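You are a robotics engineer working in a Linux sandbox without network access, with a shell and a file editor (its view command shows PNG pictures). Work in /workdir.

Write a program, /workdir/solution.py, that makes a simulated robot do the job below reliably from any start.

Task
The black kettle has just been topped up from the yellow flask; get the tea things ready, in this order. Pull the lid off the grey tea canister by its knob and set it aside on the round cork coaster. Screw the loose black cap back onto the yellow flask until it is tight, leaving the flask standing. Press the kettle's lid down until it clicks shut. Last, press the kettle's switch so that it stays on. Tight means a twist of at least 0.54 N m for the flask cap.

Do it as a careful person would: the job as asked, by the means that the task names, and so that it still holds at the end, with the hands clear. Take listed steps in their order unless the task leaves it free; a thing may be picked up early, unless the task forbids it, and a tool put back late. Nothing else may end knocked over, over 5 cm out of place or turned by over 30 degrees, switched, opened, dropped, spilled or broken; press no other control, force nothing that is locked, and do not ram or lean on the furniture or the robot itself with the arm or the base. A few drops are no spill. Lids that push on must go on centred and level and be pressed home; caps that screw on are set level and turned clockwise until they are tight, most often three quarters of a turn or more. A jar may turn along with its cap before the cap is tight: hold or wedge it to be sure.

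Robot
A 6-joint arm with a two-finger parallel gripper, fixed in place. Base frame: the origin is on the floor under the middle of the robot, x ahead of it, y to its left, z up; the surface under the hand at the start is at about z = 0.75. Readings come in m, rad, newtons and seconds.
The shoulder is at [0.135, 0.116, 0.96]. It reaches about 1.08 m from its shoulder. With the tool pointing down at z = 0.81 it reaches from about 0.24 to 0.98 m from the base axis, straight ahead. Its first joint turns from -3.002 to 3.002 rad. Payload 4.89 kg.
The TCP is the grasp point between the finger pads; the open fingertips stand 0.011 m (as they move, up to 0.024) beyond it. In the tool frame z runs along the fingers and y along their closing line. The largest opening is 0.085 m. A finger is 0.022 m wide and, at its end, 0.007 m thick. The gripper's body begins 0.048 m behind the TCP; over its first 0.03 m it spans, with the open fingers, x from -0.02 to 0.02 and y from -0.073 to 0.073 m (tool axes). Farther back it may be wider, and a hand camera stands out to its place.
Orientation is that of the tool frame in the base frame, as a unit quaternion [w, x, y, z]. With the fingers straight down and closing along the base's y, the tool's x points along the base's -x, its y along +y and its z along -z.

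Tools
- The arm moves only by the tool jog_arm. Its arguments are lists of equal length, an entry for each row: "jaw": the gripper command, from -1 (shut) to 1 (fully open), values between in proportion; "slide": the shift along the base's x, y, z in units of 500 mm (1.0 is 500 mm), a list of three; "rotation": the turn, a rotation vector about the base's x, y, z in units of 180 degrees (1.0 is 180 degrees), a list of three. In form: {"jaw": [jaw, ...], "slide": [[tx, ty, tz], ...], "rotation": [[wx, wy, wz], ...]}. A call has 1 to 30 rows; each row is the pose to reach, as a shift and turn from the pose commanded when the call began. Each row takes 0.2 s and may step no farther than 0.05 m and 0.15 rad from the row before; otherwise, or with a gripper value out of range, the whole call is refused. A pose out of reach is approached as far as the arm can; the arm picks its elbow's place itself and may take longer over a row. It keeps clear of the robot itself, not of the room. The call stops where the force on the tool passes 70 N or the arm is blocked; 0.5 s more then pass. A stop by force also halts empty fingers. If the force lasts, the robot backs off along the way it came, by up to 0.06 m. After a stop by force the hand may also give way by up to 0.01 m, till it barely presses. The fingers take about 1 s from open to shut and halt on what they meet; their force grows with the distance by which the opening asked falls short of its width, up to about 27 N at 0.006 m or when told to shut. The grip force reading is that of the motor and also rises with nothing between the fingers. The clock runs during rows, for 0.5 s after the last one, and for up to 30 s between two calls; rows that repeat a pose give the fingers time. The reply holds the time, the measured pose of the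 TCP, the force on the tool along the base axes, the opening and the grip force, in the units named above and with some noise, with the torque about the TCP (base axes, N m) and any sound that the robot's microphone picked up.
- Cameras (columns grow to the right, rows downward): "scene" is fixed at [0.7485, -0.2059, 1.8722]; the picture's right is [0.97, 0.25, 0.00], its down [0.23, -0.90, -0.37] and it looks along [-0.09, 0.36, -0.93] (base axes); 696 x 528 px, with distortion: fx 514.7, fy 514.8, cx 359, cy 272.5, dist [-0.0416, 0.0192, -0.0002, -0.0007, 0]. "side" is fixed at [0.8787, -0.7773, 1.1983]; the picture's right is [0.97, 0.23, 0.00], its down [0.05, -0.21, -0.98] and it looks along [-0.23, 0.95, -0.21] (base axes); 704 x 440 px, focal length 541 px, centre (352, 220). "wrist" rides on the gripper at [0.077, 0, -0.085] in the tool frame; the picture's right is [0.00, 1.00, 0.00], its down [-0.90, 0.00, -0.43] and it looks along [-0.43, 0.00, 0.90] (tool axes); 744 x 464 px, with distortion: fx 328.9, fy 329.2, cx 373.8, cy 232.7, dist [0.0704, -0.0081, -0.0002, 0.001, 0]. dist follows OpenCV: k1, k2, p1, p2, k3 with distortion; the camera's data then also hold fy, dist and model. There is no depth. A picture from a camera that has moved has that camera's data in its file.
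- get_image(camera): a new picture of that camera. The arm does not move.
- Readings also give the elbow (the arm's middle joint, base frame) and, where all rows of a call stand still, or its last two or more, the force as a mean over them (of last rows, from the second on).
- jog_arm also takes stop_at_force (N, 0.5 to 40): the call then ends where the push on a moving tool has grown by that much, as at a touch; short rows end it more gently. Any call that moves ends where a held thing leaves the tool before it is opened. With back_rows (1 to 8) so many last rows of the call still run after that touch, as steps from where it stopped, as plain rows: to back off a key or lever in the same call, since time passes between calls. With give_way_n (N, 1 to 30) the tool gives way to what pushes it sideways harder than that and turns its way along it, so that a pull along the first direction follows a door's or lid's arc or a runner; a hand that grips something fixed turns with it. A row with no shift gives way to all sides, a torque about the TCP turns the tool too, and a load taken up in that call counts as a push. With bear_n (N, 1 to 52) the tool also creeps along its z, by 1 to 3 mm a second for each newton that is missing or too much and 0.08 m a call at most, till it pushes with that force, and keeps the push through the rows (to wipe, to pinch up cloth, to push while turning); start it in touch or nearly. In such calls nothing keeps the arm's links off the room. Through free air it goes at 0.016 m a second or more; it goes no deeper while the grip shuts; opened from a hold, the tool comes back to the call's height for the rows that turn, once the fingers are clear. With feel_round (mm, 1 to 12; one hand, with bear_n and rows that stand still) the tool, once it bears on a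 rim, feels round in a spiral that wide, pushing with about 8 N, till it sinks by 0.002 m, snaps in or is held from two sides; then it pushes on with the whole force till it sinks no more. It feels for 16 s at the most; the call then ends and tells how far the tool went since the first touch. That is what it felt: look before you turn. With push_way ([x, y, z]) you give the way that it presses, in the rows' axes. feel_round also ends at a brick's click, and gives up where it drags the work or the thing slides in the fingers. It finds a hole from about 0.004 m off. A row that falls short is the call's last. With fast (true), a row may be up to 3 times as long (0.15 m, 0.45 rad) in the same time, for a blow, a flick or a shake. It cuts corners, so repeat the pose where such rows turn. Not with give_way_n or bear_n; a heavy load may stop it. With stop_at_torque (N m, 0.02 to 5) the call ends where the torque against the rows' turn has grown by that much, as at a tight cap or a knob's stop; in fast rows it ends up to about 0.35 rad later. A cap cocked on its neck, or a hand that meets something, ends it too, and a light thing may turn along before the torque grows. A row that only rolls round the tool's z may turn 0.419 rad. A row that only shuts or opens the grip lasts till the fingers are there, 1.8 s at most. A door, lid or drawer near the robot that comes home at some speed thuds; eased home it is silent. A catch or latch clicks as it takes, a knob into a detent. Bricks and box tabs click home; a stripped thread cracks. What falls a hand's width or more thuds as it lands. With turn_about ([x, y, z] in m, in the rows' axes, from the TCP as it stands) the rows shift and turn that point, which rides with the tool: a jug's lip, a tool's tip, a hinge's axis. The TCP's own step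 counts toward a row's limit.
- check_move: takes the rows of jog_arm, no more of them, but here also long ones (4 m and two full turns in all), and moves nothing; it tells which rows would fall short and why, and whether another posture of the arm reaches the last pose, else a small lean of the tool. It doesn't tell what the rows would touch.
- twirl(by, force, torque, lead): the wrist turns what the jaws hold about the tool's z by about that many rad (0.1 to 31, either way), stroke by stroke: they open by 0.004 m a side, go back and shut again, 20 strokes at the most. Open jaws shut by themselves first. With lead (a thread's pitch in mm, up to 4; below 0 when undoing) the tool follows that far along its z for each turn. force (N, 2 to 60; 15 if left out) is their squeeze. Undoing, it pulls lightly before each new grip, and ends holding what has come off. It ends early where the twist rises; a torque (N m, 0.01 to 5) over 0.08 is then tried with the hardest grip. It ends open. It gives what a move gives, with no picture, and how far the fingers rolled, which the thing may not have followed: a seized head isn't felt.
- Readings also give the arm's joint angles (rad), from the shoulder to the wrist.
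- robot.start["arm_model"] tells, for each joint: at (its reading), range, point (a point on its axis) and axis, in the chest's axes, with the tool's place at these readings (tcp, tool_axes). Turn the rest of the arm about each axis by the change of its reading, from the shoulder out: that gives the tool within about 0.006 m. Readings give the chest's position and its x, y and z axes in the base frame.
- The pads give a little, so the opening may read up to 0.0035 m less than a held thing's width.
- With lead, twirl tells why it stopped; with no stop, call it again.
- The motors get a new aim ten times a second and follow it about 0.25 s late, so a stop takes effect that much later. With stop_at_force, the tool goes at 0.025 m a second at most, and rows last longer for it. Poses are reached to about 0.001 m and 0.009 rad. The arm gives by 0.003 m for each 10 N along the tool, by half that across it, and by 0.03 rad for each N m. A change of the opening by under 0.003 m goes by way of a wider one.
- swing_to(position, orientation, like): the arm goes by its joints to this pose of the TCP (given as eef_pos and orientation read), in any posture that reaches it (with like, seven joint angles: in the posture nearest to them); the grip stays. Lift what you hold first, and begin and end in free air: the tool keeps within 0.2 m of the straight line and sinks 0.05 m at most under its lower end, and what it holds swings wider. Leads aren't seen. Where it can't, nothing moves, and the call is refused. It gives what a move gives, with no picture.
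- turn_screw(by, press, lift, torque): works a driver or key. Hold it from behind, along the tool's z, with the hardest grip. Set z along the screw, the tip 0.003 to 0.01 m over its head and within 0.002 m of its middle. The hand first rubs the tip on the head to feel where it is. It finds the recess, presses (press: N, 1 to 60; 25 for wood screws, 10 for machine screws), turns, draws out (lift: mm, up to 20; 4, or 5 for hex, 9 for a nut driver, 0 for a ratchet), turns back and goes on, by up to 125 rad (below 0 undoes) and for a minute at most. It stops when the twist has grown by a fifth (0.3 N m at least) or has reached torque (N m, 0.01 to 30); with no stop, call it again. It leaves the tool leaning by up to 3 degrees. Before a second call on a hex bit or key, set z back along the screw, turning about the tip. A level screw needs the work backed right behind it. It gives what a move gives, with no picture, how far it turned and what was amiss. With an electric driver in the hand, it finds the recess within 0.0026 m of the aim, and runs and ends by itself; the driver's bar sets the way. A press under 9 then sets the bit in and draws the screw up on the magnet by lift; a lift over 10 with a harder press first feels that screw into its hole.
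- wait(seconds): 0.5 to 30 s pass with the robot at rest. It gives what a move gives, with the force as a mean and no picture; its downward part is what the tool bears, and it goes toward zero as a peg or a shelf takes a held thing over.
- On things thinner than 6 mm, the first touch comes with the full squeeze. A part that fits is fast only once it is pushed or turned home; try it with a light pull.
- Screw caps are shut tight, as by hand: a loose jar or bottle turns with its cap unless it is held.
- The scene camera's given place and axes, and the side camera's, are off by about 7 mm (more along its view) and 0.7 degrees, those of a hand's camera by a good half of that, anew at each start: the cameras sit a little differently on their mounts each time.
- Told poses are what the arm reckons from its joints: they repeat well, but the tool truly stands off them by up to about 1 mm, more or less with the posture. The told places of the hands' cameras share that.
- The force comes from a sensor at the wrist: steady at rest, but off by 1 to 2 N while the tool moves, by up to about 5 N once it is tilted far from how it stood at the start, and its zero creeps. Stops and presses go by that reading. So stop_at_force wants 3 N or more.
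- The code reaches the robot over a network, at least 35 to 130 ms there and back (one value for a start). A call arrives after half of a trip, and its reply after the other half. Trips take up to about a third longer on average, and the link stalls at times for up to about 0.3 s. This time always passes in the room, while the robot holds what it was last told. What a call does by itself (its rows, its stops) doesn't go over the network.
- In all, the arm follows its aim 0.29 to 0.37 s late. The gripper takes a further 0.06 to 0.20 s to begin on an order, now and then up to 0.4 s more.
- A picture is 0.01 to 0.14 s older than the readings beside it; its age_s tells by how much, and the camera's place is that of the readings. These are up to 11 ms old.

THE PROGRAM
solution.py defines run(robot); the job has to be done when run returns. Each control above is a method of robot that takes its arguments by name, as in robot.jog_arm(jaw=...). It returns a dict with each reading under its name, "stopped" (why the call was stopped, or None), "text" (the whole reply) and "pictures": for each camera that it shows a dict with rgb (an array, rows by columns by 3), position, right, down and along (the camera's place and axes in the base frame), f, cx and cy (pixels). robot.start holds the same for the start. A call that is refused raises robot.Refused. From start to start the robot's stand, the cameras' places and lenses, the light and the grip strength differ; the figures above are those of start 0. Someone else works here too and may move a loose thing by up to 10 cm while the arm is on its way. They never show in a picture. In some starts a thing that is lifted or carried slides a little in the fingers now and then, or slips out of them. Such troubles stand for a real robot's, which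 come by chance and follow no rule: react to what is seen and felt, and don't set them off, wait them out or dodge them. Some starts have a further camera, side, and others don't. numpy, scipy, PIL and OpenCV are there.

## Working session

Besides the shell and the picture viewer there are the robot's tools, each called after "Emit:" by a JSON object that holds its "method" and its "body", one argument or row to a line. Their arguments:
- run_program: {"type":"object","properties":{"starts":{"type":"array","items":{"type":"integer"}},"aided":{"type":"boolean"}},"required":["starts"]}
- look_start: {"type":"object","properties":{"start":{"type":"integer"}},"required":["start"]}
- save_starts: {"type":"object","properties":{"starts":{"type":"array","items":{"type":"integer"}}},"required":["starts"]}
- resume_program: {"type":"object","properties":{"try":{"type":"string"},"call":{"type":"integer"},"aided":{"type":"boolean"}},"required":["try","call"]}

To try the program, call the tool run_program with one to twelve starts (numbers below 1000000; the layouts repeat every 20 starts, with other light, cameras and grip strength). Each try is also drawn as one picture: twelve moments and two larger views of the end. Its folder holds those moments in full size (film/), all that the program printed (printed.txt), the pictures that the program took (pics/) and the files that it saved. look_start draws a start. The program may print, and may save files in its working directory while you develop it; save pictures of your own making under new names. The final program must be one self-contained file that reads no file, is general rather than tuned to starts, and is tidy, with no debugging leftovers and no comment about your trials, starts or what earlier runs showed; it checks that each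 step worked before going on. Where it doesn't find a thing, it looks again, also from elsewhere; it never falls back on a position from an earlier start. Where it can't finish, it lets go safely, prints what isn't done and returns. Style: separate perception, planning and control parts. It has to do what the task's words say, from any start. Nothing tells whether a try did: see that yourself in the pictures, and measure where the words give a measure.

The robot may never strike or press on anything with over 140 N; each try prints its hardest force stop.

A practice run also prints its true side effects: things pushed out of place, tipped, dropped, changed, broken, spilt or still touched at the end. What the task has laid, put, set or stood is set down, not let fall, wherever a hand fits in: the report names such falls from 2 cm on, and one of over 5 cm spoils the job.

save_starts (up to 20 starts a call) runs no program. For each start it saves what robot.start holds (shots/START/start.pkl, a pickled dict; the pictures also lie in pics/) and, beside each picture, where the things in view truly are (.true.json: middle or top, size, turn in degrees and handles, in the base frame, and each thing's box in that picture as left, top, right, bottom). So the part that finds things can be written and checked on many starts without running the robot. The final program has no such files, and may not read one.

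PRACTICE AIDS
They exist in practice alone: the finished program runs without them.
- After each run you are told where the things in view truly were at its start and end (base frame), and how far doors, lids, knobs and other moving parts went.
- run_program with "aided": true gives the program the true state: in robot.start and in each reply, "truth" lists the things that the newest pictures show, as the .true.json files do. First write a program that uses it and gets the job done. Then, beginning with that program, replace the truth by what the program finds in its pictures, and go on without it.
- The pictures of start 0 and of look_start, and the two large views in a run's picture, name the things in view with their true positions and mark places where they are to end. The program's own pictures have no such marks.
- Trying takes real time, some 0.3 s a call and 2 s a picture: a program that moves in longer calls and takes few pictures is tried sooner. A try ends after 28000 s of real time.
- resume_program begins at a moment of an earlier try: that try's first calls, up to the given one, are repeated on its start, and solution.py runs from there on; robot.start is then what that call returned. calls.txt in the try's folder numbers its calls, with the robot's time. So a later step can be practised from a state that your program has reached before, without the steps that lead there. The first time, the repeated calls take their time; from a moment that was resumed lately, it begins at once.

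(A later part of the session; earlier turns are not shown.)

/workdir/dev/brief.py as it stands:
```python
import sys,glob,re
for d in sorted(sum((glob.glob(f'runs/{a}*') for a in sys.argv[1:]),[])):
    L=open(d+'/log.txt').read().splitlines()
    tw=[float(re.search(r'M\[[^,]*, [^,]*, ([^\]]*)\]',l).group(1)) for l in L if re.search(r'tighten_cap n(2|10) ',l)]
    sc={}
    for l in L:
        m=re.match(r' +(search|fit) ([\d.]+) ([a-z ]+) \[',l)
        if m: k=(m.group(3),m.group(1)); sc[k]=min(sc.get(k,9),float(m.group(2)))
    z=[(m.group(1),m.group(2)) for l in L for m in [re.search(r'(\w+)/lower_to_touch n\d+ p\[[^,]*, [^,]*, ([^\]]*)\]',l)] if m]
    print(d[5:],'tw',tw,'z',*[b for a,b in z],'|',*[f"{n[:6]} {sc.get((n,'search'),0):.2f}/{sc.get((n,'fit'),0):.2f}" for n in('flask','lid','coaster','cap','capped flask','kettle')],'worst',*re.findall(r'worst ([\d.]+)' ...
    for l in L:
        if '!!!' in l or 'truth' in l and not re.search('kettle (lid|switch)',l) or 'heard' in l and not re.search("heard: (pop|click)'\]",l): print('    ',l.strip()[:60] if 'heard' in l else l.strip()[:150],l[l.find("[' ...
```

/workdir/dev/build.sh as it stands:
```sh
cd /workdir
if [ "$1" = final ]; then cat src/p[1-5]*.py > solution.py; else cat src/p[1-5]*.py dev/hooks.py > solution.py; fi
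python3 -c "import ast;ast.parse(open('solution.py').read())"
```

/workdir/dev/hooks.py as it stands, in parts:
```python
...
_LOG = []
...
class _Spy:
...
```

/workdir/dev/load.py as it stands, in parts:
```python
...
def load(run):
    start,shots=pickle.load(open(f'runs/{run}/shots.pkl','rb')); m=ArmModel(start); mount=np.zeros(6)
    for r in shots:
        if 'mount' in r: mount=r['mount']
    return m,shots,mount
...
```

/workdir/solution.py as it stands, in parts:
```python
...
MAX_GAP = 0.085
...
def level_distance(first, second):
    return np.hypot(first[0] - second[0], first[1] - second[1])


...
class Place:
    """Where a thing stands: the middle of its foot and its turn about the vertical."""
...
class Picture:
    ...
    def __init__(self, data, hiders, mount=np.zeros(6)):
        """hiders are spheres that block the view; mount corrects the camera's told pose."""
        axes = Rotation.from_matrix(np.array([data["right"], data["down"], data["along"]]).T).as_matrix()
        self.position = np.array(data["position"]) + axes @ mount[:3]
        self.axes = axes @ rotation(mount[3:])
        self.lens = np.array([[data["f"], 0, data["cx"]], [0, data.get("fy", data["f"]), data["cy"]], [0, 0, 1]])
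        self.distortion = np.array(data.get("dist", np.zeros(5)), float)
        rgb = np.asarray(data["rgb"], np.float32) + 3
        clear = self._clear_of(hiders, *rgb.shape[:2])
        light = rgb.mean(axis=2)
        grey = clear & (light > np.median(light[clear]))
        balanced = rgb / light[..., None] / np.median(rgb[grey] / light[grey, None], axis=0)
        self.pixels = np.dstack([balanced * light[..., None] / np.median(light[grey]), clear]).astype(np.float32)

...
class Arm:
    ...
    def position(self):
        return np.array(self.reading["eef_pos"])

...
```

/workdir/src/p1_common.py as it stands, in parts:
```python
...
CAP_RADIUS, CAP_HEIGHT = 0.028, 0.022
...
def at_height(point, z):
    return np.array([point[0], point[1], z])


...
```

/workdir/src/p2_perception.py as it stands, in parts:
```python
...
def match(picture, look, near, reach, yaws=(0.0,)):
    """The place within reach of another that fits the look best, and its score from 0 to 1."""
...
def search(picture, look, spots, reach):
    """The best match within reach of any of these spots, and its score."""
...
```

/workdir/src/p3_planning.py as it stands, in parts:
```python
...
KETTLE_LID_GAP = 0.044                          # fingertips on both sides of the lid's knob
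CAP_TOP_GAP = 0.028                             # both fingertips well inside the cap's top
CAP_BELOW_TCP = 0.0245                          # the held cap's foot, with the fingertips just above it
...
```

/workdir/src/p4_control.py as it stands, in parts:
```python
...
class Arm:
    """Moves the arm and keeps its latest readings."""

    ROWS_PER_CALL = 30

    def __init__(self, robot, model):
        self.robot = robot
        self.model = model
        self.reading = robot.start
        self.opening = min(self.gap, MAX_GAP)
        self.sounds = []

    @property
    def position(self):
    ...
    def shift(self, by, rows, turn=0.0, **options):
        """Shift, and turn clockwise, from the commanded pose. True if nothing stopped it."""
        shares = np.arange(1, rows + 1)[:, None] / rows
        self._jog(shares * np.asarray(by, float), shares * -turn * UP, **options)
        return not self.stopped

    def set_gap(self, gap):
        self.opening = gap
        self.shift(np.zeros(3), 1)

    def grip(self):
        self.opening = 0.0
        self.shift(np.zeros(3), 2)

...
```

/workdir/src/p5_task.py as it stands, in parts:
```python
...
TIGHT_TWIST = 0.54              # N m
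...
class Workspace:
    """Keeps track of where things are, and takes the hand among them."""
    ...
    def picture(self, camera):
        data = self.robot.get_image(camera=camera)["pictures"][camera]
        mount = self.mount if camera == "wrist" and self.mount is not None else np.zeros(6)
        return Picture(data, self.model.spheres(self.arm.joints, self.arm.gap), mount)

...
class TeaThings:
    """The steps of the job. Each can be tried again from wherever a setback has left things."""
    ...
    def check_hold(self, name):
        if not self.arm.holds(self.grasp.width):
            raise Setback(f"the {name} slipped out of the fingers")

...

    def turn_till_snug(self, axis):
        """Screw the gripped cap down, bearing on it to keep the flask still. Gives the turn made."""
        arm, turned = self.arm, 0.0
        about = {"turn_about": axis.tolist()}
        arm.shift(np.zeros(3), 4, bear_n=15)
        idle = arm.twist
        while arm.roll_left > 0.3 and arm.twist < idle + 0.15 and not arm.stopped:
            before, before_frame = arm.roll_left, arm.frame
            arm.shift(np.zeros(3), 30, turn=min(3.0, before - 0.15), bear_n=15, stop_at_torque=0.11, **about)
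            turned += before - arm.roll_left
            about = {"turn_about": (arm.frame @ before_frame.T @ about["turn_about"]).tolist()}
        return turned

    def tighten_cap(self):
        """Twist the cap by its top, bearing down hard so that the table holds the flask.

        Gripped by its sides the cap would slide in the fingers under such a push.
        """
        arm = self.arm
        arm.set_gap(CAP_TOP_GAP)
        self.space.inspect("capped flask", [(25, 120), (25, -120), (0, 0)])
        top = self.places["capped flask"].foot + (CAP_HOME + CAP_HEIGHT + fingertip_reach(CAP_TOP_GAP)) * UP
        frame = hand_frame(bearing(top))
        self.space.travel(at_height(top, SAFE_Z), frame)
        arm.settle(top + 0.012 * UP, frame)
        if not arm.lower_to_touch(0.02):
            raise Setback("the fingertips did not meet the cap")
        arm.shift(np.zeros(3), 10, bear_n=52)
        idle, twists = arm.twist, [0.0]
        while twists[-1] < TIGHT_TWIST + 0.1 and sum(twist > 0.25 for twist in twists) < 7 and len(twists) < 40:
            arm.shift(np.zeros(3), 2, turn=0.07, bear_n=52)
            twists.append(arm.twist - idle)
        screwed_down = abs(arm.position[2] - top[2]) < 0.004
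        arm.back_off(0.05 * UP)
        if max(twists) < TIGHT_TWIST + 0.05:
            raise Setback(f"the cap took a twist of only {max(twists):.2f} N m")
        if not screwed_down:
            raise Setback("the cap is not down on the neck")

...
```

```bash
cd /workdir; python3 - <<'EOF'
import re
p='src/p4_control.py'; s=open(p).read()
s=s.replace('''    ROWS_PER_CALL = 30
''','''    ROWS_PER_CALL = 30
    SIDEWAYS_GIVE = 0.00017     # m per N
''')
s=s.replace('''    def set_gap(self, gap):''','''    def bear_down(self, force, rows, turn=0.0, **options):
        """Press down and turn clockwise, yielding to the sideways push that would rock the work."""
        sideways = at_height(self.reading["contact_force"], 0)
        return self.shift(self.SIDEWAYS_GIVE * sideways, rows, turn, bear_n=force, **options)

    def set_gap(self, gap):''')
open(p,'w').write(s)
p='src/p3_planning.py'; s=open(p).read()
s=s.replace("CAP_TOP_GAP = 0.028                             # both fingertips well inside the cap's top","CAP_TOP_GAP = 0.031                             # both fingertips inside the rim of the cap's top")
open(p,'w').write(s)
p='src/p5_task.py'; s=open(p).read()
a=s.index('    def turn_till_snug'); b=s.index('    def tighten_cap')
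s=s[:a]+'''    def turn_till_snug(self, axis):
        """Screw the gripped cap down, bearing on it to keep the flask still. Gives the turn made."""
        arm, turned = self.arm, 0.0
        arm.bear_down(20, 4)
        idle = arm.twist
        while not arm.stopped and arm.twist < idle + 0.15 and turned < 4 * np.pi:
            if arm.roll_left < 0.75:
                self.regrip_cap(axis)
                axis = np.zeros(3)
            roll_left, frame = arm.roll_left, arm.frame
            arm.bear_down(20, 6, turn=0.6, stop_at_torque=0.11, turn_about=axis.tolist())
            turned += roll_left - arm.roll_left
            axis = arm.frame @ frame.T @ axis
        return turned

    def regrip_cap(self, axis):
        """Wind the wrist back round the cap that sits on the neck."""
        arm = self.arm
        arm.set_gap(2 * CAP_RADIUS + 0.02)
        arm.shift(axis, 10, turn=-np.pi)
        arm.grip()
        self.check_hold("cap")
        arm.bear_down(20, 4)

'''+s[b:]
s=s.replace('''        arm.shift(np.zeros(3), 10, bear_n=52)
        idle, twists = arm.twist, [0.0]
        while twists[-1] < TIGHT_TWIST + 0.1 and sum(twist > 0.25 for twist in twists) < 7 and len(twists) < 40:
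            arm.shift(np.zeros(3), 2, turn=0.07, bear_n=52)
            twists.append(arm.twist - idle)
''','''        rests = []
        for rows in (10, 3, 3):
            arm.bear_down(52, rows)
            rests.append(arm.twist)
        twists = [0.0]
        while twists[-1] < TIGHT_TWIST + 0.1 and sum(twist > 0.25 for twist in twists) < 7 and len(twists) < 30:
            arm.bear_down(52, 2, turn=0.07)
            twists.append(arm.twist - np.mean(rests))
''')
s=s.replace("if max(twists) < TIGHT_TWIST + 0.05:","if max(twists) < TIGHT_TWIST + 0.04:")
open(p,'w').write(s)
p='dev/brief.py'; s=open(p).read()
s=s.replace("re.search(r'tighten_cap n(2|10) ',l)","re.search(r'tighten_cap/bear_down n(2|3) ',l)")
open(p,'w').write(s)
EOF
sh dev/build.sh
```

```text
(no output)
```

Emit:
{"method": "run_program", "body": {
  "starts": [8,9,10,11,12,13],
  "aided": true
}}

```text
start 8: the program ran to its end; ended at 203 s after 92 calls; force stops 0; side effects: none; picture: runs/019_start8/film.png
truly, at the start (base frame, m): canister middle [0.95, -0.08, 0.817], turned -90.0 degrees; yellow flask middle [0.65, -0.08, 0.856], turned -90.0 degrees; kettle lid middle [0.635, 0.33, 1.022], turned to 82.0 degrees (shut 0.0, open 82.0); kettle switch middle [0.638, 0.233, 0.788], turned to 0.0 degrees (shut 0.0, open 14.0); kettle middle [0.614, 0.33, 0.864], turned 0.0 degrees
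truly, at the end (base frame, m): canister middle [0.95, -0.08, 0.817], turned -90.0 degrees; yellow flask middle [0.65, -0.08, 0.856], turned -91.0 degrees; kettle lid middle [0.586, 0.33, 0.965], turned to -0.0 degrees (shut 0.0, open 82.0); kettle switch middle [0.637, 0.234, 0.779], turned to 14.0 degrees (shut 0.0, open 14.0); flask cap middle [0.65, -0.08, 0.954], turned 10.0 degrees; kettle middle [0.614, 0.33, 0.864], turned 0.0 degrees; mug middle [0.53, 0.09, 0.797], turned -70.0 degrees; kettle base plug middle [0.78, 0.488, 0.9], turned 0.0 degrees; teaspoon middle [0.65, 0.17, 0.757], turned 2.0 degrees; kettle base middle [0.582, 0.33, 0.761], turned 0.0 degrees
truly, parts that move: kettle lid turns from 0 (shut) to 82 (open) degrees: 82 at the start, -0 to 82 on the way, -0 at the end; kettle switch turns from 0 (shut) to 14 (open) degrees: 0 at the start, 0 to 14 on the way, 14 at the end; middle desk drawer slides from 0 (shut) to 290 (open) mm: 0 at the start, 0 to 0 on the way, 0 at the end; surface cleaner bottle trigger turns from 0 (shut) to 20 (open) degrees: -0 at the start, -0 to -0 on the way, -0 at the end
The tea things are ready.
calls 92 sim 203.0 real 149

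start 9: the program ran to its end; ended at 196 s after 89 calls; force stops 0; side effects: none; picture: runs/019_start9/film.png
truly, at the start (base frame, m): canister middle [0.85, -0.08, 0.817], turned -90.0 degrees; yellow flask middle [0.55, -0.08, 0.856], turned -90.0 degrees; kettle lid middle [0.535, 0.33, 1.022], turned to 82.0 degrees (shut 0.0, open 82.0); kettle switch middle [0.538, 0.233, 0.788], turned to 0.0 degrees (shut 0.0, open 14.0); lid middle [0.85, -0.08, 0.893], turned -90.0 degrees
truly, at the end (base frame, m): canister middle [0.85, -0.08, 0.817], turned -90.0 degrees; yellow flask middle [0.55, -0.081, 0.856], turned -90.0 degrees; kettle lid middle [0.486, 0.33, 0.965], turned to -0.0 degrees (shut 0.0, open 82.0); kettle switch middle [0.537, 0.234, 0.779], turned to 14.0 degrees (shut 0.0, open 14.0); flask cap middle [0.55, -0.081, 0.954], turned 8.0 degrees; kettle middle [0.514, 0.33, 0.864], turned 0.0 degrees; mug middle [0.43, 0.09, 0.797], turned -70.0 degrees; kettle base plug middle [0.68, 0.488, 0.9], turned 0.0 degrees; teaspoon middle [0.55, 0.17, 0.757], turned 2.0 degrees; kettle base middle [0.482, 0.33, 0.761], turned 0.0 degrees
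truly, parts that move: kettle lid turns from 0 (shut) to 82 (open) degrees: 82 at the start, -0 to 82 on the way, -0 at the end; kettle switch turns from 0 (shut) to 14 (open) degrees: 0 at the start, 0 to 14 on the way, 14 at the end
The tea things are ready.
calls 89 sim 195.8 real 140

start 10: the program ran to its end; ended at 216 s after 99 calls; force stops 0; side effects: none; picture: runs/019_start10/film.png
truly, at the start (base frame, m): canister middle [0.85, -0.13, 0.817], turned -90.0 degrees; yellow flask middle [0.55, -0.13, 0.856], turned -90.0 degrees; kettle lid middle [0.535, 0.28, 1.022], turned to 82.0 degrees (shut 0.0, open 82.0); kettle switch middle [0.538, 0.183, 0.788], turned to 0.0 degrees (shut 0.0, open 14.0); mug middle [0.43, 0.04, 0.797], turned -70.0 degrees
truly, at the end (base frame, m): canister middle [0.85, -0.13, 0.817], turned -90.0 degrees; yellow flask middle [0.549, -0.13, 0.856], turned -89.0 degrees; kettle lid middle [0.486, 0.28, 0.965], turned to -0.0 degrees (shut 0.0, open 82.0); kettle switch middle [0.537, 0.184, 0.779], turned to 14.0 degrees (shut 0.0, open 14.0); flask cap middle [0.549, -0.13, 0.954], turned 8.0 degrees; kettle middle [0.514, 0.28, 0.864], turned 0.0 degrees; mug middle [0.43, 0.04, 0.797], turned -70.0 degrees; kettle base plug middle [0.68, 0.438, 0.9], turned 0.0 degrees; teaspoon middle [0.55, 0.12, 0.757], turned 2.0 degrees; kettle base middle [0.482, 0.28, 0.761], turned 0.0 degrees
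truly, parts that move: kettle lid turns from 0 (shut) to 82 (open) degrees: 82 at the start, -0 to 82 on the way, -0 at the end; kettle switch turns from 0 (shut) to 14 (open) degrees: 0 at the start, 0 to 14 on the way, 14 at the end; surface cleaner bottle trigger turns from 0 (shut) to 20 (open) degrees: -0 at the start, -0 to -0 on the way, -0 at the end
The tea things are ready.
calls 99 sim 216.3 real 153

start 11: the program ran to its end; ended at 199 s after 93 calls; force stops 0; side effects: none; picture: runs/019_start11/film.png
truly, at the start (base frame, m): canister middle [0.9, -0.08, 0.817], turned -90.0 degrees; yellow flask middle [0.6, -0.08, 0.856], turned -90.0 degrees; kettle lid middle [0.585, 0.33, 1.022], turned to 82.0 degrees (shut 0.0, open 82.0); kettle switch middle [0.588, 0.233, 0.788], turned to 0.0 degrees (shut 0.0, open 14.0); kettle middle [0.564, 0.33, 0.864], turned 0.0 degrees
truly, at the end (base frame, m): canister middle [0.9, -0.08, 0.817], turned -90.0 degrees; yellow flask middle [0.6, -0.081, 0.856], turned -89.0 degrees; kettle lid middle [0.536, 0.33, 0.965], turned to -0.0 degrees (shut 0.0, open 82.0); kettle switch middle [0.587, 0.234, 0.779], turned to 14.0 degrees (shut 0.0, open 14.0); flask cap middle [0.6, -0.081, 0.954], turned 12.0 degrees; kettle middle [0.564, 0.33, 0.864], turned 0.0 degrees; mug middle [0.48, 0.09, 0.797], turned -70.0 degrees; kettle base plug middle [0.73, 0.488, 0.9], turned 0.0 degrees; teaspoon middle [0.6, 0.17, 0.757], turned 2.0 degrees; kettle base middle [0.532, 0.33, 0.761], turned 0.0 degrees
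truly, parts that move: kettle lid turns from 0 (shut) to 82 (open) degrees: 82 at the start, -0 to 82 on the way, -0 at the end; kettle switch turns from 0 (shut) to 14 (open) degrees: 0 at the start, 0 to 14 on the way, 14 at the end; left desk drawer slides from 0 (shut) to 290 (open) mm: 0 at the start, 0 to 0 on the way, 0 at the end; middle desk drawer slides from 0 (shut) to 290 (open) mm: 0 at the start, 0 to 0 on the way, 0 at the end; surface cleaner bottle trigger turns from 0 (shut) to 20 (open) degrees: -0 at the start, -0 to -0 on the way, -0 at the end
The tea things are ready.
calls 93 sim 198.5 real 143

start 12: the program ran to its end; ended at 201 s after 90 calls; force stops 0; side effects: none; picture: runs/019_start12/film.png
truly, at the start (base frame, m): canister middle [0.85, -0.08, 0.817], turned -90.0 degrees; yellow flask middle [0.55, -0.08, 0.856], turned -90.0 degrees; kettle lid middle [0.535, 0.33, 1.022], turned to 82.0 degrees (shut 0.0, open 82.0); kettle switch middle [0.538, 0.233, 0.788], turned to 0.0 degrees (shut 0.0, open 14.0)
truly, at the end (base frame, m): canister middle [0.85, -0.08, 0.817], turned -90.0 degrees; yellow flask middle [0.55, -0.08, 0.856], turned -91.0 degrees; kettle lid middle [0.486, 0.33, 0.965], turned to -0.0 degrees (shut 0.0, open 82.0); kettle switch middle [0.537, 0.234, 0.779], turned to 14.0 degrees (shut 0.0, open 14.0); flask cap middle [0.55, -0.08, 0.954], turned 7.0 degrees; kettle middle [0.514, 0.33, 0.864], turned 0.0 degrees; mug middle [0.43, 0.09, 0.797], turned -70.0 degrees; kettle base plug middle [0.68, 0.488, 0.9], turned 0.0 degrees; teaspoon middle [0.55, 0.17, 0.757], turned 2.0 degrees; kettle base middle [0.482, 0.33, 0.761], turned 0.0 degrees
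truly, parts that move: kettle lid turns from 0 (shut) to 82 (open) degrees: 82 at the start, -0 to 82 on the way, -0 at the end; kettle switch turns from 0 (shut) to 14 (open) degrees: 0 at the start, 0 to 14 on the way, 14 at the end; left desk drawer slides from 0 (shut) to 290 (open) mm: 0 at the start, 0 to 0 on the way, 0 at the end; middle desk drawer slides from 0 (shut) to 290 (open) mm: 0 at the start, 0 to 0 on the way, 0 at the end; surface cleaner bottle trigger turns from 0 (shut) to 20 (open) degrees: -0 at the start, -0 to -0 on the way, -0 at the end
The tea things are ready.
calls 90 sim 200.6 real 139

start 13: the program ran to its end; ended at 219 s after 98 calls; force stops 0; side effects: none; picture: runs/019_start13/film.png
truly, at the start (base frame, m): canister middle [0.85, -0.13, 0.817], turned -90.0 degrees; yellow flask middle [0.55, -0.13, 0.856], turned -90.0 degrees; kettle lid middle [0.535, 0.281, 1.022], turned to 82.0 degrees (shut 0.0, open 82.0); kettle switch middle [0.537, 0.183, 0.788], turned to 0.0 degrees (shut 0.0, open 14.0)
truly, at the end (base frame, m): canister middle [0.85, -0.13, 0.817], turned -90.0 degrees; yellow flask middle [0.55, -0.131, 0.856], turned -89.0 degrees; kettle lid middle [0.486, 0.281, 0.965], turned to -0.0 degrees (shut 0.0, open 82.0); kettle switch middle [0.537, 0.184, 0.779], turned to 14.0 degrees (shut 0.0, open 14.0); flask cap middle [0.55, -0.131, 0.954], turned 10.0 degrees; kettle middle [0.513, 0.28, 0.864], turned 0.0 degrees; mug middle [0.43, 0.04, 0.797], turned -70.0 degrees; kettle base plug middle [0.68, 0.438, 0.9], turned 0.0 degrees; teaspoon middle [0.55, 0.12, 0.757], turned 2.0 degrees; kettle base middle [0.482, 0.28, 0.761], turned 0.0 degrees
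truly, parts that move: kettle lid turns from 0 (shut) to 82 (open) degrees: 82 at the start, -0 to 82 on the way, -0 at the end; kettle switch turns from 0 (shut) to 14 (open) degrees: 0 at the start, 0 to 14 on the way, 14 at the end; surface cleaner bottle trigger turns from 0 (shut) to 20 (open) degrees: -0 at the start, -0 to -0 on the way, -0 at the end
The tea things are ready.
calls 98 sim 218.8 real 143
```

```bash
cd /workdir; python3 dev/brief.py 019
```

```text
019_start10 tw [0.02, 0.0, 0.45, 0.59, 0.71] z 0.8113 0.971 0.9889 0.9949 0.8018 | flask 0.72/1.00 lid 0.75/1.00 coaste 0.00/0.99 cap 0.68/0.82 capped 0.73/0.98 kettle 0.45/0.48 worst 0.21
019_start11 tw [0.02, 0.02, 0.55, 0.68] z 0.811 0.971 0.9885 0.9933 0.8022 | flask 0.68/0.95 lid 0.73/0.99 coaste 0.00/0.99 cap 0.83/0.81 capped 0.77/1.00 kettle 0.46/0.55 worst 0.33
019_start12 tw [0.03, 0.01, 0.46, 0.63, 0.7] z 0.8106 0.9714 0.9885 0.9936 0.8029 | flask 0.68/0.99 lid 0.76/1.00 coaste 0.00/1.00 cap 0.85/0.83 capped 0.77/0.99 kettle 0.42/0.49 worst 0.34
019_start13 tw [-0.01, 0.0, 0.49, 0.63] z 0.8113 0.9705 0.9884 0.9934 0.802 | flask 0.62/1.00 lid 0.74/1.00 coaste 0.00/1.00 cap 0.72/0.85 capped 0.77/0.98 kettle 0.41/0.51 worst 0.45
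019_start8 tw [0.01, 0.0, 0.51, 0.62, 0.73] z 0.8083 0.9707 0.9887 0.9936 0.8016 | flask 0.74/0.90 lid 0.80/1.00 coaste 0.00/1.00 cap 0.79/0.81 capped 0.76/1.00 kettle 0.43/0.57 worst 0.16
019_start9 tw [0.01, 0.02, 0.48, 0.62, 0.74] z 0.8103 0.9705 0.9886 0.9935 0.8022 | flask 0.78/0.90 lid 0.70/1.00 coaste 0.00/1.00 cap 0.84/0.81 capped 0.77/1.00 kettle 0.45/0.54 worst 0.14/workdir/dev/brief.py:12: SyntaxWarning: invalid escape sequence '\]'
  if '!!!' in l or 'truth' in l and not re.search('kettle (lid|switch)',l) or 'heard' in l and not re.search("heard: (pop|click)'\]",l): print('    ',l.strip()[:60] if 'heard' in l else l.strip()[:150],l[l.find("['heard"):] if 'heard' in l else '')
```

Emit:
{"method": "run_program", "body": {
  "starts": [14,15,16,17,18,19],
  "aided": true
}}

```text
start 14: the program ran to its end; ended at 191 s after 89 calls; force stops 0; side effects: none; picture: runs/020_start14/film.png
truly, at the start (base frame, m): canister middle [0.9, -0.08, 0.817], turned -90.0 degrees; yellow flask middle [0.6, -0.08, 0.856], turned -90.0 degrees; kettle lid middle [0.585, 0.33, 1.022], turned to 82.0 degrees (shut 0.0, open 82.0); kettle switch middle [0.588, 0.233, 0.788], turned to 0.0 degrees (shut 0.0, open 14.0)
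truly, at the end (base frame, m): canister middle [0.9, -0.08, 0.817], turned -90.0 degrees; yellow flask middle [0.6, -0.081, 0.856], turned -91.0 degrees; kettle lid middle [0.536, 0.33, 0.965], turned to -0.0 degrees (shut 0.0, open 82.0); kettle switch middle [0.587, 0.234, 0.779], turned to 14.0 degrees (shut 0.0, open 14.0); flask cap middle [0.6, -0.081, 0.954], turned 8.0 degrees; kettle middle [0.564, 0.33, 0.864], turned 0.0 degrees; mug middle [0.48, 0.09, 0.797], turned -70.0 degrees; kettle base plug middle [0.73, 0.488, 0.9], turned 0.0 degrees; teaspoon middle [0.6, 0.17, 0.757], turned 2.0 degrees; kettle base middle [0.532, 0.33, 0.761], turned 0.0 degrees
truly, parts that move: kettle lid turns from 0 (shut) to 82 (open) degrees: 82 at the start, -0 to 82 on the way, -0 at the end; kettle switch turns from 0 (shut) to 14 (open) degrees: 0 at the start, 0 to 14 on the way, 14 at the end; middle desk drawer slides from 0 (shut) to 290 (open) mm: 0 at the start, 0 to 0 on the way, 0 at the end; surface cleaner bottle trigger turns from 0 (shut) to 20 (open) degrees: -0 at the start, -0 to -0 on the way, -0 at the end
The tea things are ready.
calls 89 sim 190.7 real 155

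start 15: the program ran to its end; ended at 223 s after 95 calls; force stops 0; side effects: none; picture: runs/020_start15/film.png
truly, at the start (base frame, m): canister middle [0.85, -0.13, 0.817], turned -90.0 degrees; yellow flask middle [0.55, -0.13, 0.856], turned -90.0 degrees; kettle lid middle [0.535, 0.28, 1.022], turned to 82.0 degrees (shut 0.0, open 82.0); kettle switch middle [0.538, 0.183, 0.788], turned to 0.0 degrees (shut 0.0, open 14.0); kettle middle [0.514, 0.28, 0.864], turned 0.0 degrees; kettle base plug middle [0.68, 0.438, 0.9], turned 0.0 degrees
truly, at the end (base frame, m): canister middle [0.85, -0.13, 0.817], turned -90.0 degrees; yellow flask middle [0.55, -0.13, 0.856], turned -94.0 degrees; kettle lid middle [0.486, 0.28, 0.965], turned to -0.0 degrees (shut 0.0, open 82.0); kettle switch middle [0.537, 0.184, 0.779], turned to 14.0 degrees (shut 0.0, open 14.0); flask cap middle [0.55, -0.13, 0.954], turned 3.0 degrees; kettle middle [0.514, 0.28, 0.864], turned 0.0 degrees; mug middle [0.43, 0.04, 0.797], turned -70.0 degrees; kettle base plug middle [0.68, 0.438, 0.9], turned 0.0 degrees; teaspoon middle [0.55, 0.12, 0.757], turned 2.0 degrees; kettle base middle [0.482, 0.28, 0.761], turned 0.0 degrees
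truly, parts that move: kettle lid turns from 0 (shut) to 82 (open) degrees: 82 at the start, -0 to 82 on the way, -0 at the end; kettle switch turns from 0 (shut) to 14 (open) degrees: 0 at the start, 0 to 14 on the way, 14 at the end; left desk drawer slides from 0 (shut) to 290 (open) mm: 0 at the start, 0 to 0 on the way, 0 at the end
The tea things are ready.
calls 95 sim 222.6 real 158

start 16: the program ran to its end; ended at 196 s after 89 calls; force stops 0; side effects: none; picture: runs/020_start16/film.png
truly, at the start (base frame, m): canister middle [0.9, -0.08, 0.817], turned -90.0 degrees; yellow flask middle [0.6, -0.08, 0.856], turned -90.0 degrees; kettle lid middle [0.585, 0.33, 1.022], turned to 82.0 degrees (shut 0.0, open 82.0); kettle switch middle [0.588, 0.233, 0.788], turned to 0.0 degrees (shut 0.0, open 14.0)
truly, at the end (base frame, m): canister middle [0.9, -0.08, 0.817], turned -90.0 degrees; yellow flask middle [0.6, -0.08, 0.856], turned -89.0 degrees; kettle lid middle [0.536, 0.33, 0.965], turned to -0.0 degrees (shut 0.0, open 82.0); kettle switch middle [0.587, 0.234, 0.779], turned to 14.0 degrees (shut 0.0, open 14.0); flask cap middle [0.6, -0.08, 0.954], turned 14.0 degrees; kettle middle [0.564, 0.33, 0.864], turned 0.0 degrees; mug middle [0.48, 0.09, 0.797], turned -70.0 degrees; kettle base plug middle [0.73, 0.488, 0.9], turned 0.0 degrees; teaspoon middle [0.6, 0.17, 0.757], turned 2.0 degrees; kettle base middle [0.532, 0.33, 0.761], turned 0.0 degrees
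truly, parts that move: kettle lid turns from 0 (shut) to 82 (open) degrees: 82 at the start, -0 to 82 on the way, -0 at the end; kettle switch turns from 0 (shut) to 14 (open) degrees: 0 at the start, 0 to 14 on the way, 14 at the end
The tea things are ready.
calls 89 sim 196.3 real 153

start 17: the program ran to its end; ended at 201 s after 89 calls; force stops 0; side effects: none; picture: runs/020_start17/film.png
truly, at the start (base frame, m): canister middle [0.9, -0.08, 0.817], turned -90.0 degrees; yellow flask middle [0.6, -0.08, 0.856], turned -90.0 degrees; kettle lid middle [0.585, 0.33, 1.022], turned to 82.0 degrees (shut 0.0, open 82.0); kettle switch middle [0.588, 0.233, 0.788], turned to 0.0 degrees (shut 0.0, open 14.0); kettle middle [0.564, 0.33, 0.864], turned 0.0 degrees; kettle base plug middle [0.73, 0.488, 0.9], turned 0.0 degrees; kettle base middle [0.532, 0.33, 0.761], turned 0.0 degrees
truly, at the end (base frame, m): canister middle [0.9, -0.08, 0.817], turned -90.0 degrees; yellow flask middle [0.598, -0.081, 0.856], turned -94.0 degrees; kettle lid middle [0.536, 0.33, 0.965], turned to -0.0 degrees (shut 0.0, open 82.0); kettle switch middle [0.587, 0.234, 0.779], turned to 14.0 degrees (shut 0.0, open 14.0); flask cap middle [0.598, -0.081, 0.954], turned 6.0 degrees; kettle middle [0.564, 0.33, 0.864], turned 0.0 degrees; mug middle [0.48, 0.09, 0.797], turned -70.0 degrees; kettle base plug middle [0.73, 0.488, 0.9], turned 0.0 degrees; teaspoon middle [0.6, 0.17, 0.757], turned 2.0 degrees; kettle base middle [0.532, 0.33, 0.761], turned 0.0 degrees
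truly, parts that move: kettle lid turns from 0 (shut) to 82 (open) degrees: 82 at the start, -0 to 82 on the way, -0 at the end; kettle switch turns from 0 (shut) to 14 (open) degrees: 0 at the start, 0 to 14 on the way, 14 at the end
The tea things are ready.
calls 89 sim 200.6 real 161

start 18: the program ran to its end; ended at 200 s after 92 calls; force stops 0; side effects: none; picture: runs/020_start18/film.png
truly, at the start (base frame, m): canister middle [0.9, -0.08, 0.817], turned -90.0 degrees; yellow flask middle [0.6, -0.08, 0.856], turned -90.0 degrees; kettle lid middle [0.585, 0.33, 1.022], turned to 82.0 degrees (shut 0.0, open 82.0); kettle switch middle [0.588, 0.233, 0.788], turned to 0.0 degrees (shut 0.0, open 14.0)
truly, at the end (base frame, m): canister middle [0.9, -0.08, 0.817], turned -90.0 degrees; yellow flask middle [0.599, -0.081, 0.856], turned -90.0 degrees; kettle lid middle [0.536, 0.33, 0.965], turned to -0.0 degrees (shut 0.0, open 82.0); kettle switch middle [0.587, 0.234, 0.779], turned to 14.0 degrees (shut 0.0, open 14.0); flask cap middle [0.599, -0.081, 0.954], turned 11.0 degrees; kettle middle [0.564, 0.33, 0.864], turned 0.0 degrees; mug middle [0.48, 0.09, 0.797], turned -70.0 degrees; kettle base plug middle [0.73, 0.488, 0.9], turned 0.0 degrees; teaspoon middle [0.6, 0.17, 0.757], turned 2.0 degrees; kettle base middle [0.532, 0.33, 0.761], turned 0.0 degrees
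truly, parts that move: kettle lid turns from 0 (shut) to 82 (open) degrees: 82 at the start, -0 to 82 on the way, -0 at the end; kettle switch turns from 0 (shut) to 14 (open) degrees: 0 at the start, 0 to 14 on the way, 14 at the end; left desk drawer slides from 0 (shut) to 290 (open) mm: 0 at the start, 0 to 0 on the way, 0 at the end; middle desk drawer slides from 0 (shut) to 290 (open) mm: 0 at the start, 0 to 0 on the way, 0 at the end
The tea things are ready.
calls 92 sim 199.7 real 159

start 19: the program ran to its end; ended at 192 s after 89 calls; force stops 0; side effects: none; picture: runs/020_start19/film.png
truly, at the start (base frame, m): canister middle [0.9, -0.08, 0.817], turned -90.0 degrees; yellow flask middle [0.6, -0.08, 0.856], turned -90.0 degrees; kettle lid middle [0.585, 0.33, 1.022], turned to 82.0 degrees (shut 0.0, open 82.0); kettle switch middle [0.588, 0.233, 0.788], turned to 0.0 degrees (shut 0.0, open 14.0); kettle middle [0.564, 0.33, 0.864], turned 0.0 degrees
truly, at the end (base frame, m): canister middle [0.9, -0.08, 0.817], turned -90.0 degrees; yellow flask middle [0.6, -0.081, 0.856], turned -90.0 degrees; kettle lid middle [0.536, 0.33, 0.965], turned to -0.0 degrees (shut 0.0, open 82.0); kettle switch middle [0.587, 0.234, 0.779], turned to 14.0 degrees (shut 0.0, open 14.0); flask cap middle [0.6, -0.081, 0.954], turned 10.0 degrees; kettle middle [0.564, 0.33, 0.864], turned 0.0 degrees; mug middle [0.48, 0.09, 0.797], turned -70.0 degrees; kettle base plug middle [0.73, 0.488, 0.9], turned 0.0 degrees; teaspoon middle [0.6, 0.17, 0.757], turned 2.0 degrees; kettle base middle [0.532, 0.33, 0.761], turned 0.0 degrees
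truly, parts that move: kettle lid turns from 0 (shut) to 82 (open) degrees: 82 at the start, -0 to 82 on the way, -0 at the end; kettle switch turns from 0 (shut) to 14 (open) degrees: 0 at the start, 0 to 14 on the way, 14 at the end; left desk drawer slides from 0 (shut) to 290 (open) mm: 0 at the start, 0 to 0 on the way, 0 at the end; surface cleaner bottle trigger turns from 0 (shut) to 20 (open) degrees: -0 at the start, -0 to -0 on the way, -0 at the end
The tea things are ready.
calls 89 sim 191.9 real 149
```

```bash
cd /workdir; sed -i 's/re.search("heard/re.search(r"heard/' dev/brief.py; python3 dev/brief.py 020
```

```text
020_start14 tw [0.02, 0.03, 0.49, 0.61, 0.71] z 0.8102 0.9707 0.9886 0.9936 0.8017 | flask 0.61/0.92 lid 0.74/1.00 coaste 0.00/1.00 cap 0.88/0.81 capped 0.78/1.00 kettle 0.41/0.51 worst 0.25
020_start15 tw [0.01, 0.01, 0.45, 0.6, 0.74] z 0.8109 0.9704 0.9886 0.9933 0.8025 | flask 0.73/0.99 lid 0.75/0.99 coaste 0.00/0.99 cap 0.80/0.80 capped 0.76/1.00 kettle 0.46/0.51 worst 0.42
020_start16 tw [0.02, 0.02, 0.5, 0.66] z 0.8107 0.9712 0.9886 0.9935 0.8031 | flask 0.74/0.90 lid 0.74/1.00 coaste 0.00/1.00 cap 0.81/0.88 capped 0.74/0.99 kettle 0.45/0.52 worst 0.41
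020_start17 tw [0.02, 0.01, 0.43, 0.6, 0.67] z 0.8103 0.9705 0.9889 0.994 0.8021 | flask 0.71/0.90 lid 0.72/1.00 coaste 0.00/1.00 cap 0.76/0.81 capped 0.78/0.99 kettle 0.46/0.52 worst 0.42
020_start18 tw [0.0, -0.02, 0.46, 0.61, 0.64] z 0.8125 0.9706 0.9886 0.9933 0.8026 | flask 0.67/0.96 lid 0.70/1.00 coaste 0.00/0.98 cap 0.67/0.84 capped 0.74/0.97 kettle 0.44/0.54 worst 0.34
020_start19 tw [-0.01, 0.01, 0.48, 0.62, 0.74] z 0.8113 0.9707 0.9892 0.994 0.8026 | flask 0.57/0.94 lid 0.74/0.99 coaste 0.00/0.98 cap 0.78/0.80 capped 0.77/1.00 kettle 0.48/0.52 worst 0.36
```

```bash
cd /workdir; cat > dev/inhand.py <<'EOF'
import sys,glob,re,numpy as np
for d in sorted(sum((glob.glob(f'runs/{a}*') for a in sys.argv[1:]),[])):
    L=open(d+'/log.txt').read().splitlines()
    out={}
    for a,b in zip(L,L[1:]):
        m=re.match(r' +in hand (lid|flask cap) \[(.*?)\] tilt (\S+)',b)
        g=re.search(r' g(0\.\d+)',a)
        if m and g:
            g=float(g.group(1)); n=m.group(1)
            if (n=='lid' and g<0.025) or (n!='lid' and 0.05<g<0.06):
                out.setdefault(n,[]).append([*map(float,m.group(2).split()),float(m.group(3)),g*1000])
    print(d[5:],*[f"{n} first {np.array(v)[0].round(0)} range {np.ptp(np.array(v),axis=0).round(1)}" for n,v in out.items()])
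EOF
python3 dev/inhand.py 014 015 019 020; python3 - <<'EOF'
import json,glob
t=json.load(open(glob.glob('/workdir/shots/0/**/*scene*.true.json',recursive=True)[0]))
T=t if isinstance(t,list) else t.get('things',t)
for x in T: print(x['name'],x.get('centre'),x.get('size'))
EOF
```

```text
014_start1
014_start2 lid first [-10.   0.  35.   0.  21.] range [0.9 1.  0.8 3.  0. ] flask cap first [-1. -0. 13.  0. 56.] range [1.2 0.7 0.9 0.  0. ]
014_start3
014_start4 lid first [-13.  -0.  31.   0.  21.] range [0.4 0.9 1.1 0.  0. ] flask cap first [-1.  1. 13.  0. 55.] range [0.9 1.2 1.  0.  0. ]
014_start5
014_start6 lid first [-9. -0. 34.  0. 20.] range [0.8 0.7 1.  1.  0. ] flask cap first [-2.  1. 13.  0. 56.] range [1.3 1.  0.7 1.  0. ]
015_start1 lid first [-10.  -0.  32.   0.  21.] range [0.3 0.6 1.1 0.  0. ] flask cap first [-0. -0. 14.  0. 55.] range [1.  1.1 1.  1.  0. ]
015_start3 lid first [-7. -0. 33.  0. 21.] range [0.2 0.7 0.4 1.  0. ] flask cap first [ 1.  0. 14.  0. 55.] range [0.8 1.1 0.7 0.  0. ]
015_start5 lid first [-8. -1. 33.  0. 21.] range [0.5 0.1 0.4 0.  0. ] flask cap first [-1. -1. 14.  0. 55.] range [1.2 2.1 1.2 1.  0. ]
015_start7 lid first [-8.  0. 32.  0. 21.] range [0.6 1.  0.7 2.  0. ] flask cap first [ 1. -0. 14.  0. 55.] range [1.1 0.8 3.8 0.  0.5]
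019_start10 lid first [-9.  0. 32.  0. 20.] range [1.  0.9 0.2 1.  0. ] flask cap first [-0.  1. 14.  0. 56.] range [0.9 1.3 1.  0.  0. ]
019_start11 lid first [-8.  1. 32.  0. 21.] range [1.1 0.3 0.8 0.  0. ] flask cap first [-0.  0. 14.  0. 55.] range [0.8 1.  0.8 1.  0. ]
019_start12 lid first [-8. -0. 33.  0. 21.] range [1.2 0.5 0.7 1.  0. ] flask cap first [ 0. -0. 14.  0. 55.] range [1.4 1.  0.9 1.  0. ]
019_start13 lid first [-8.  0. 33.  0. 20.] range [0.8 0.7 0.5 0.  0. ] flask cap first [-0. -0. 13.  0. 56.] range [1.  1.1 1.1 1.  0. ]
019_start8 lid first [-13.  -0.  30.   0.  21.] range [0.6 0.8 0.7 1.  0. ] flask cap first [-1.  0. 14.  0. 55.] range [1.3 1.5 1.  0.  0. ]
019_start9 lid first [-10.   1.  32.   0.  21.] range [0.3 1.2 0.6 1.  0. ] flask cap first [-1.  1. 13.  0. 55.] range [2.1 2.1 0.9 0.  0. ]
020_start14 lid first [-8.  0. 32.  0. 21.] range [0.9 0.6 1.  1.  0. ] flask cap first [-1. -0. 14.  0. 55.] range [1.2 1.4 1.  0.  0. ]
020_start15 lid first [-8. -0. 32.  0. 20.] range [0.4 0.9 0.8 2.  0. ] flask cap first [-0. -0. 13.  0. 56.] range [1.  0.9 0.9 0.  0. ]
020_start16 lid first [-7. -0. 33.  0. 21.] range [0.2 0.6 0.8 1.  0. ] flask cap first [ 0. -1. 14.  0. 55.] range [1.5 1.4 1.  1.  0. ]
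020_start17 lid first [-8. -0. 33.  0. 21.] range [1.  0.9 0.6 1.  0. ] flask cap first [-1. -1. 13.  0. 55.] range [1.2 0.9 0.8 1.  0. ]
020_start18 lid first [-8.  0. 32.  0. 21.] range [0.6 1.1 0.3 3.  0. ] flask cap first [-0. -0. 13.  0. 55.] range [0.9 1.1 1.1 0.  0. ]
020_start19 lid first [-8. -2. 33.  0. 21.] range [0.4 0.8 1.  1.  0. ] flask cap first [-2. -0. 14.  0. 55.] range [2.1 1.6 1.3 1.  0. ]
canister [0.95, -0.08, 0.817] [0.106, 0.106, 0.135]
yellow flask [0.65, -0.08, 0.856] [0.076, 0.076, 0.212]
kettle lid [0.635, 0.33, 1.022] None
kettle switch [0.638, 0.233, 0.788] None
```

View /workdir/runs/020_start19/film.png

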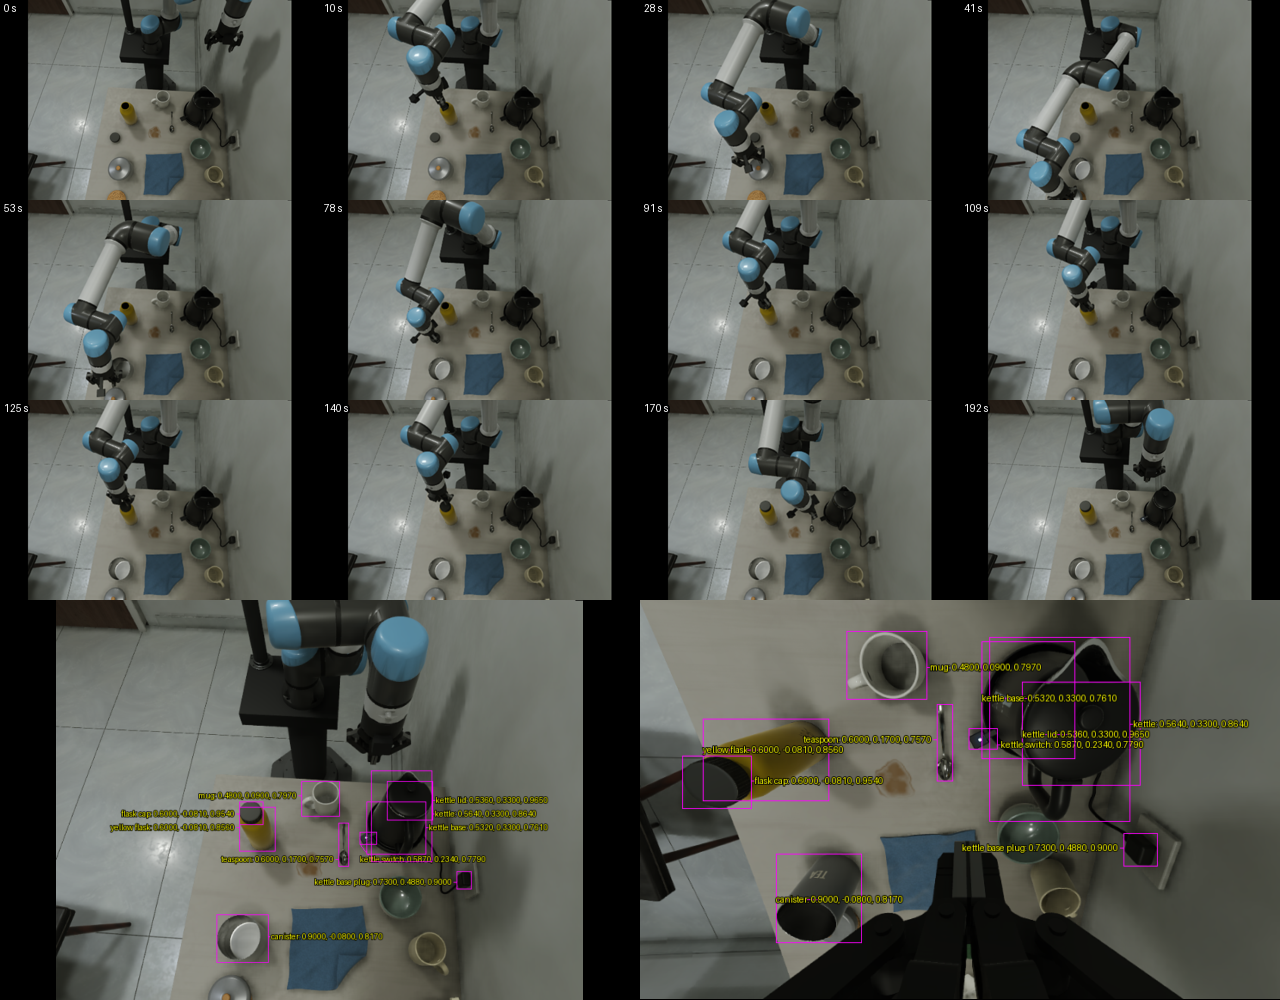

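```bash
cd /workdir; cat > dev/rel.py <<'EOF'
import sys,glob,pickle,numpy as np
for d in sorted(sum((glob.glob(f'runs/{a}*') for a in sys.argv[1:]),[])):
    start,shots=pickle.load(open(d+'/shots.pkl','rb'))
    first={};last={}
    for s in [start]+shots:
        for t in s.get('truth',[]):
            if 'centre' in t:
                first.setdefault(t['name'],t); last[t['name']]=t
    f=np.array(first['yellow flask']['centre'][:2])
    print(d[5:],*[f"{n[-7:]} {((np.array(first[n]['centre'][:2])-f)*1000).round().astype(int)}" for n in ('flask cap','coaster','teaspoon') if n in first], 'lid-coaster', ((np.array(last['lid']['centre'])-last['coaster']['centre'])*1000).round() if 'coaster' in last else '', last.get('lid',{}).get('tilt'))
EOF
python3 dev/rel.py 015 019 020
```

```text
015_start1 ask cap [120 -80] coaster [450 -20] easpoon [  0 250] lid-coaster [-8. -9. 23.] 4
015_start3 ask cap [120 -80] coaster [450 -20] easpoon [  0 250] lid-coaster [-8. -8. 23.] 4
015_start5 ask cap [120 -80] coaster [450 -20] easpoon [  0 250] lid-coaster [-9. -9. 23.] 4
015_start7 ask cap [120 -80] coaster [450 -20] easpoon [  0 250] lid-coaster [-9. -7. 22.] 4
019_start10 ask cap [120 -80] coaster [450 -20] easpoon [  0 250] lid-coaster [-6. 11. 23.] 4
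019_start11 ask cap [120 -80] coaster [450 -20] easpoon [  0 250] lid-coaster [-9. -9. 23.] 4
019_start12 ask cap [120 -80] coaster [450 -20] easpoon [  0 250] lid-coaster [-10.  -6.  22.] 4
019_start13 ask cap [120 -80] coaster [450 -20] easpoon [  0 250] lid-coaster [-7. 10. 22.] 4
019_start8 ask cap [120 -80] coaster [450 -20] easpoon [  0 250] lid-coaster [  1. -12.  23.] 4
019_start9 ask cap [120 -80] coaster [450 -20] easpoon [  0 250] lid-coaster [-10.  -8.  23.] 4
020_start14 ask cap [120 -80] coaster [450 -20] easpoon [  0 250] lid-coaster [-10.  -9.  23.] 4
020_start15 ask cap [120 -80] coaster [450 -20] easpoon [  0 250] lid-coaster [-8. 11. 23.] 4
020_start16 ask cap [120 -80] coaster [450 -20] easpoon [  0 250] lid-coaster [-9. -7. 22.] 4
020_start17 ask cap [120 -80] coaster [450 -20] easpoon [  0 250] lid-coaster [-8. -8. 22.] 4
020_start18 ask cap [120 -80] coaster [450 -20] easpoon [  0 250] lid-coaster [-10.  -8.  23.] 4
020_start19 ask cap [120 -80] coaster [450 -20] easpoon [  0 250] lid-coaster [-9. -9. 23.] 4
```

```bash
cd /workdir; cat > dev/inject.py <<'EOF'

# ---- rehearsal of mishaps (never in the final program) ----
_CASES = __CASES__
_hook_run = run


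def run(robot):
    key = tuple(np.round(robot.start['pictures']['scene']['position'], 3))
    case = min(_CASES, key=lambda c: np.linalg.norm(np.subtract(c[0], key)))[1]
    print('case', case)
    state = {'done': False, 'job': None}
    init = TeaThings.__init__
    TeaThings.__init__ = lambda s, r: (init(s, r), state.update(job=s))[0]
    if case[0] == 'slip':
        _, what, cond = case
        jog = _Spy.jog_arm

        def jog_arm(s, **k):
            job = state['job']; g = job.grasp
            if state['done'] or g is None or (g.width < 0.03) != (what == 'lid'):
                return jog(s, **k)
            for i, sl in enumerate(k['slide']):
                p = job.arm.position + 0.5 * np.array(sl)
                up, far = p[2] - g.position[2], level_distance(p, g.position)
                if eval(cond):
                    state['done'] = True
                    jog(s, **{a: (b[:i + 1] if a in ('jaw', 'slide', 'rotation') else b) for a, b in k.items()})
                    z = dict(slide=[[0, 0, 0]], rotation=[[0, 0, 0]])
                    jog(s, jaw=[min(1, 2 * (g.width + 0.012) / MAX_GAP - 1)], **z)
                    r = jog(s, jaw=[-1], **z)
                    r['stopped'] = 'stopped in row 3: the held thing left the tool; x'
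                    return r
            return jog(s, **k)
        _Spy.jog_arm = jog_arm
    elif case[0] == 'moved':
        _, what, offset, until, nth = case
        sight, bearings = Workspace.sight, TeaThings.get_bearings

        def get_bearings(s):
            bearings(s)
            for n in [what] + {'lid': ['canister'], 'kettle': ['open kettle lid']}.get(what, []):
                s.places[n] = Place(s.places[n].foot + [*offset, 0], s.places[n].yaw)
            state['fake'] = True
        TeaThings.get_bearings = get_bearings
        Workspace.sight = lambda s, n, p: True if n == what and state.get('fake') else sight(s, n, p)
        cls = next(c for c in (TeaThings, Workspace, Arm) if hasattr(c, until))
        f = getattr(cls, until)

        def trigger(s, *a, **k):
            state['n'] = state.get('n', 0) + 1
            if state['n'] == nth:
                state['fake'] = False; _LOG.append('!!!!! MOVED NOW')
            return f(s, *a, **k)
        setattr(cls, until, trigger)
    _hook_run(robot)
EOF
cat > dev/build_inject.py <<'EOF'
import sys,pickle,glob,subprocess
cases=eval(sys.argv[1])
out=[]
for n,c in cases.items():
    st=pickle.load(open(f'/workdir/shots/{n}/start.pkl','rb'))
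    out.append(([float(x) for x in st['pictures']['scene']['position']],c))
subprocess.run('sh /workdir/dev/build.sh',shell=True)
open('/workdir/solution.py','a').write(open('/workdir/dev/inject.py').read().replace('__CASES__',repr(out)))
EOF
python3 dev/build_inject.py "{0:('slip','lid','up>0.011'),1:('slip','lid','up>0.02 and far>0.008'),2:('slip','lid','far>0.09'),3:('slip','lid','up<-0.09'),4:('slip','cap','up>0.04'),5:('slip','cap','up>0.15')}"; python3 -c "import ast;ast.parse(open('/workdir/solution.py').read())"
```

```text
(no output)
```

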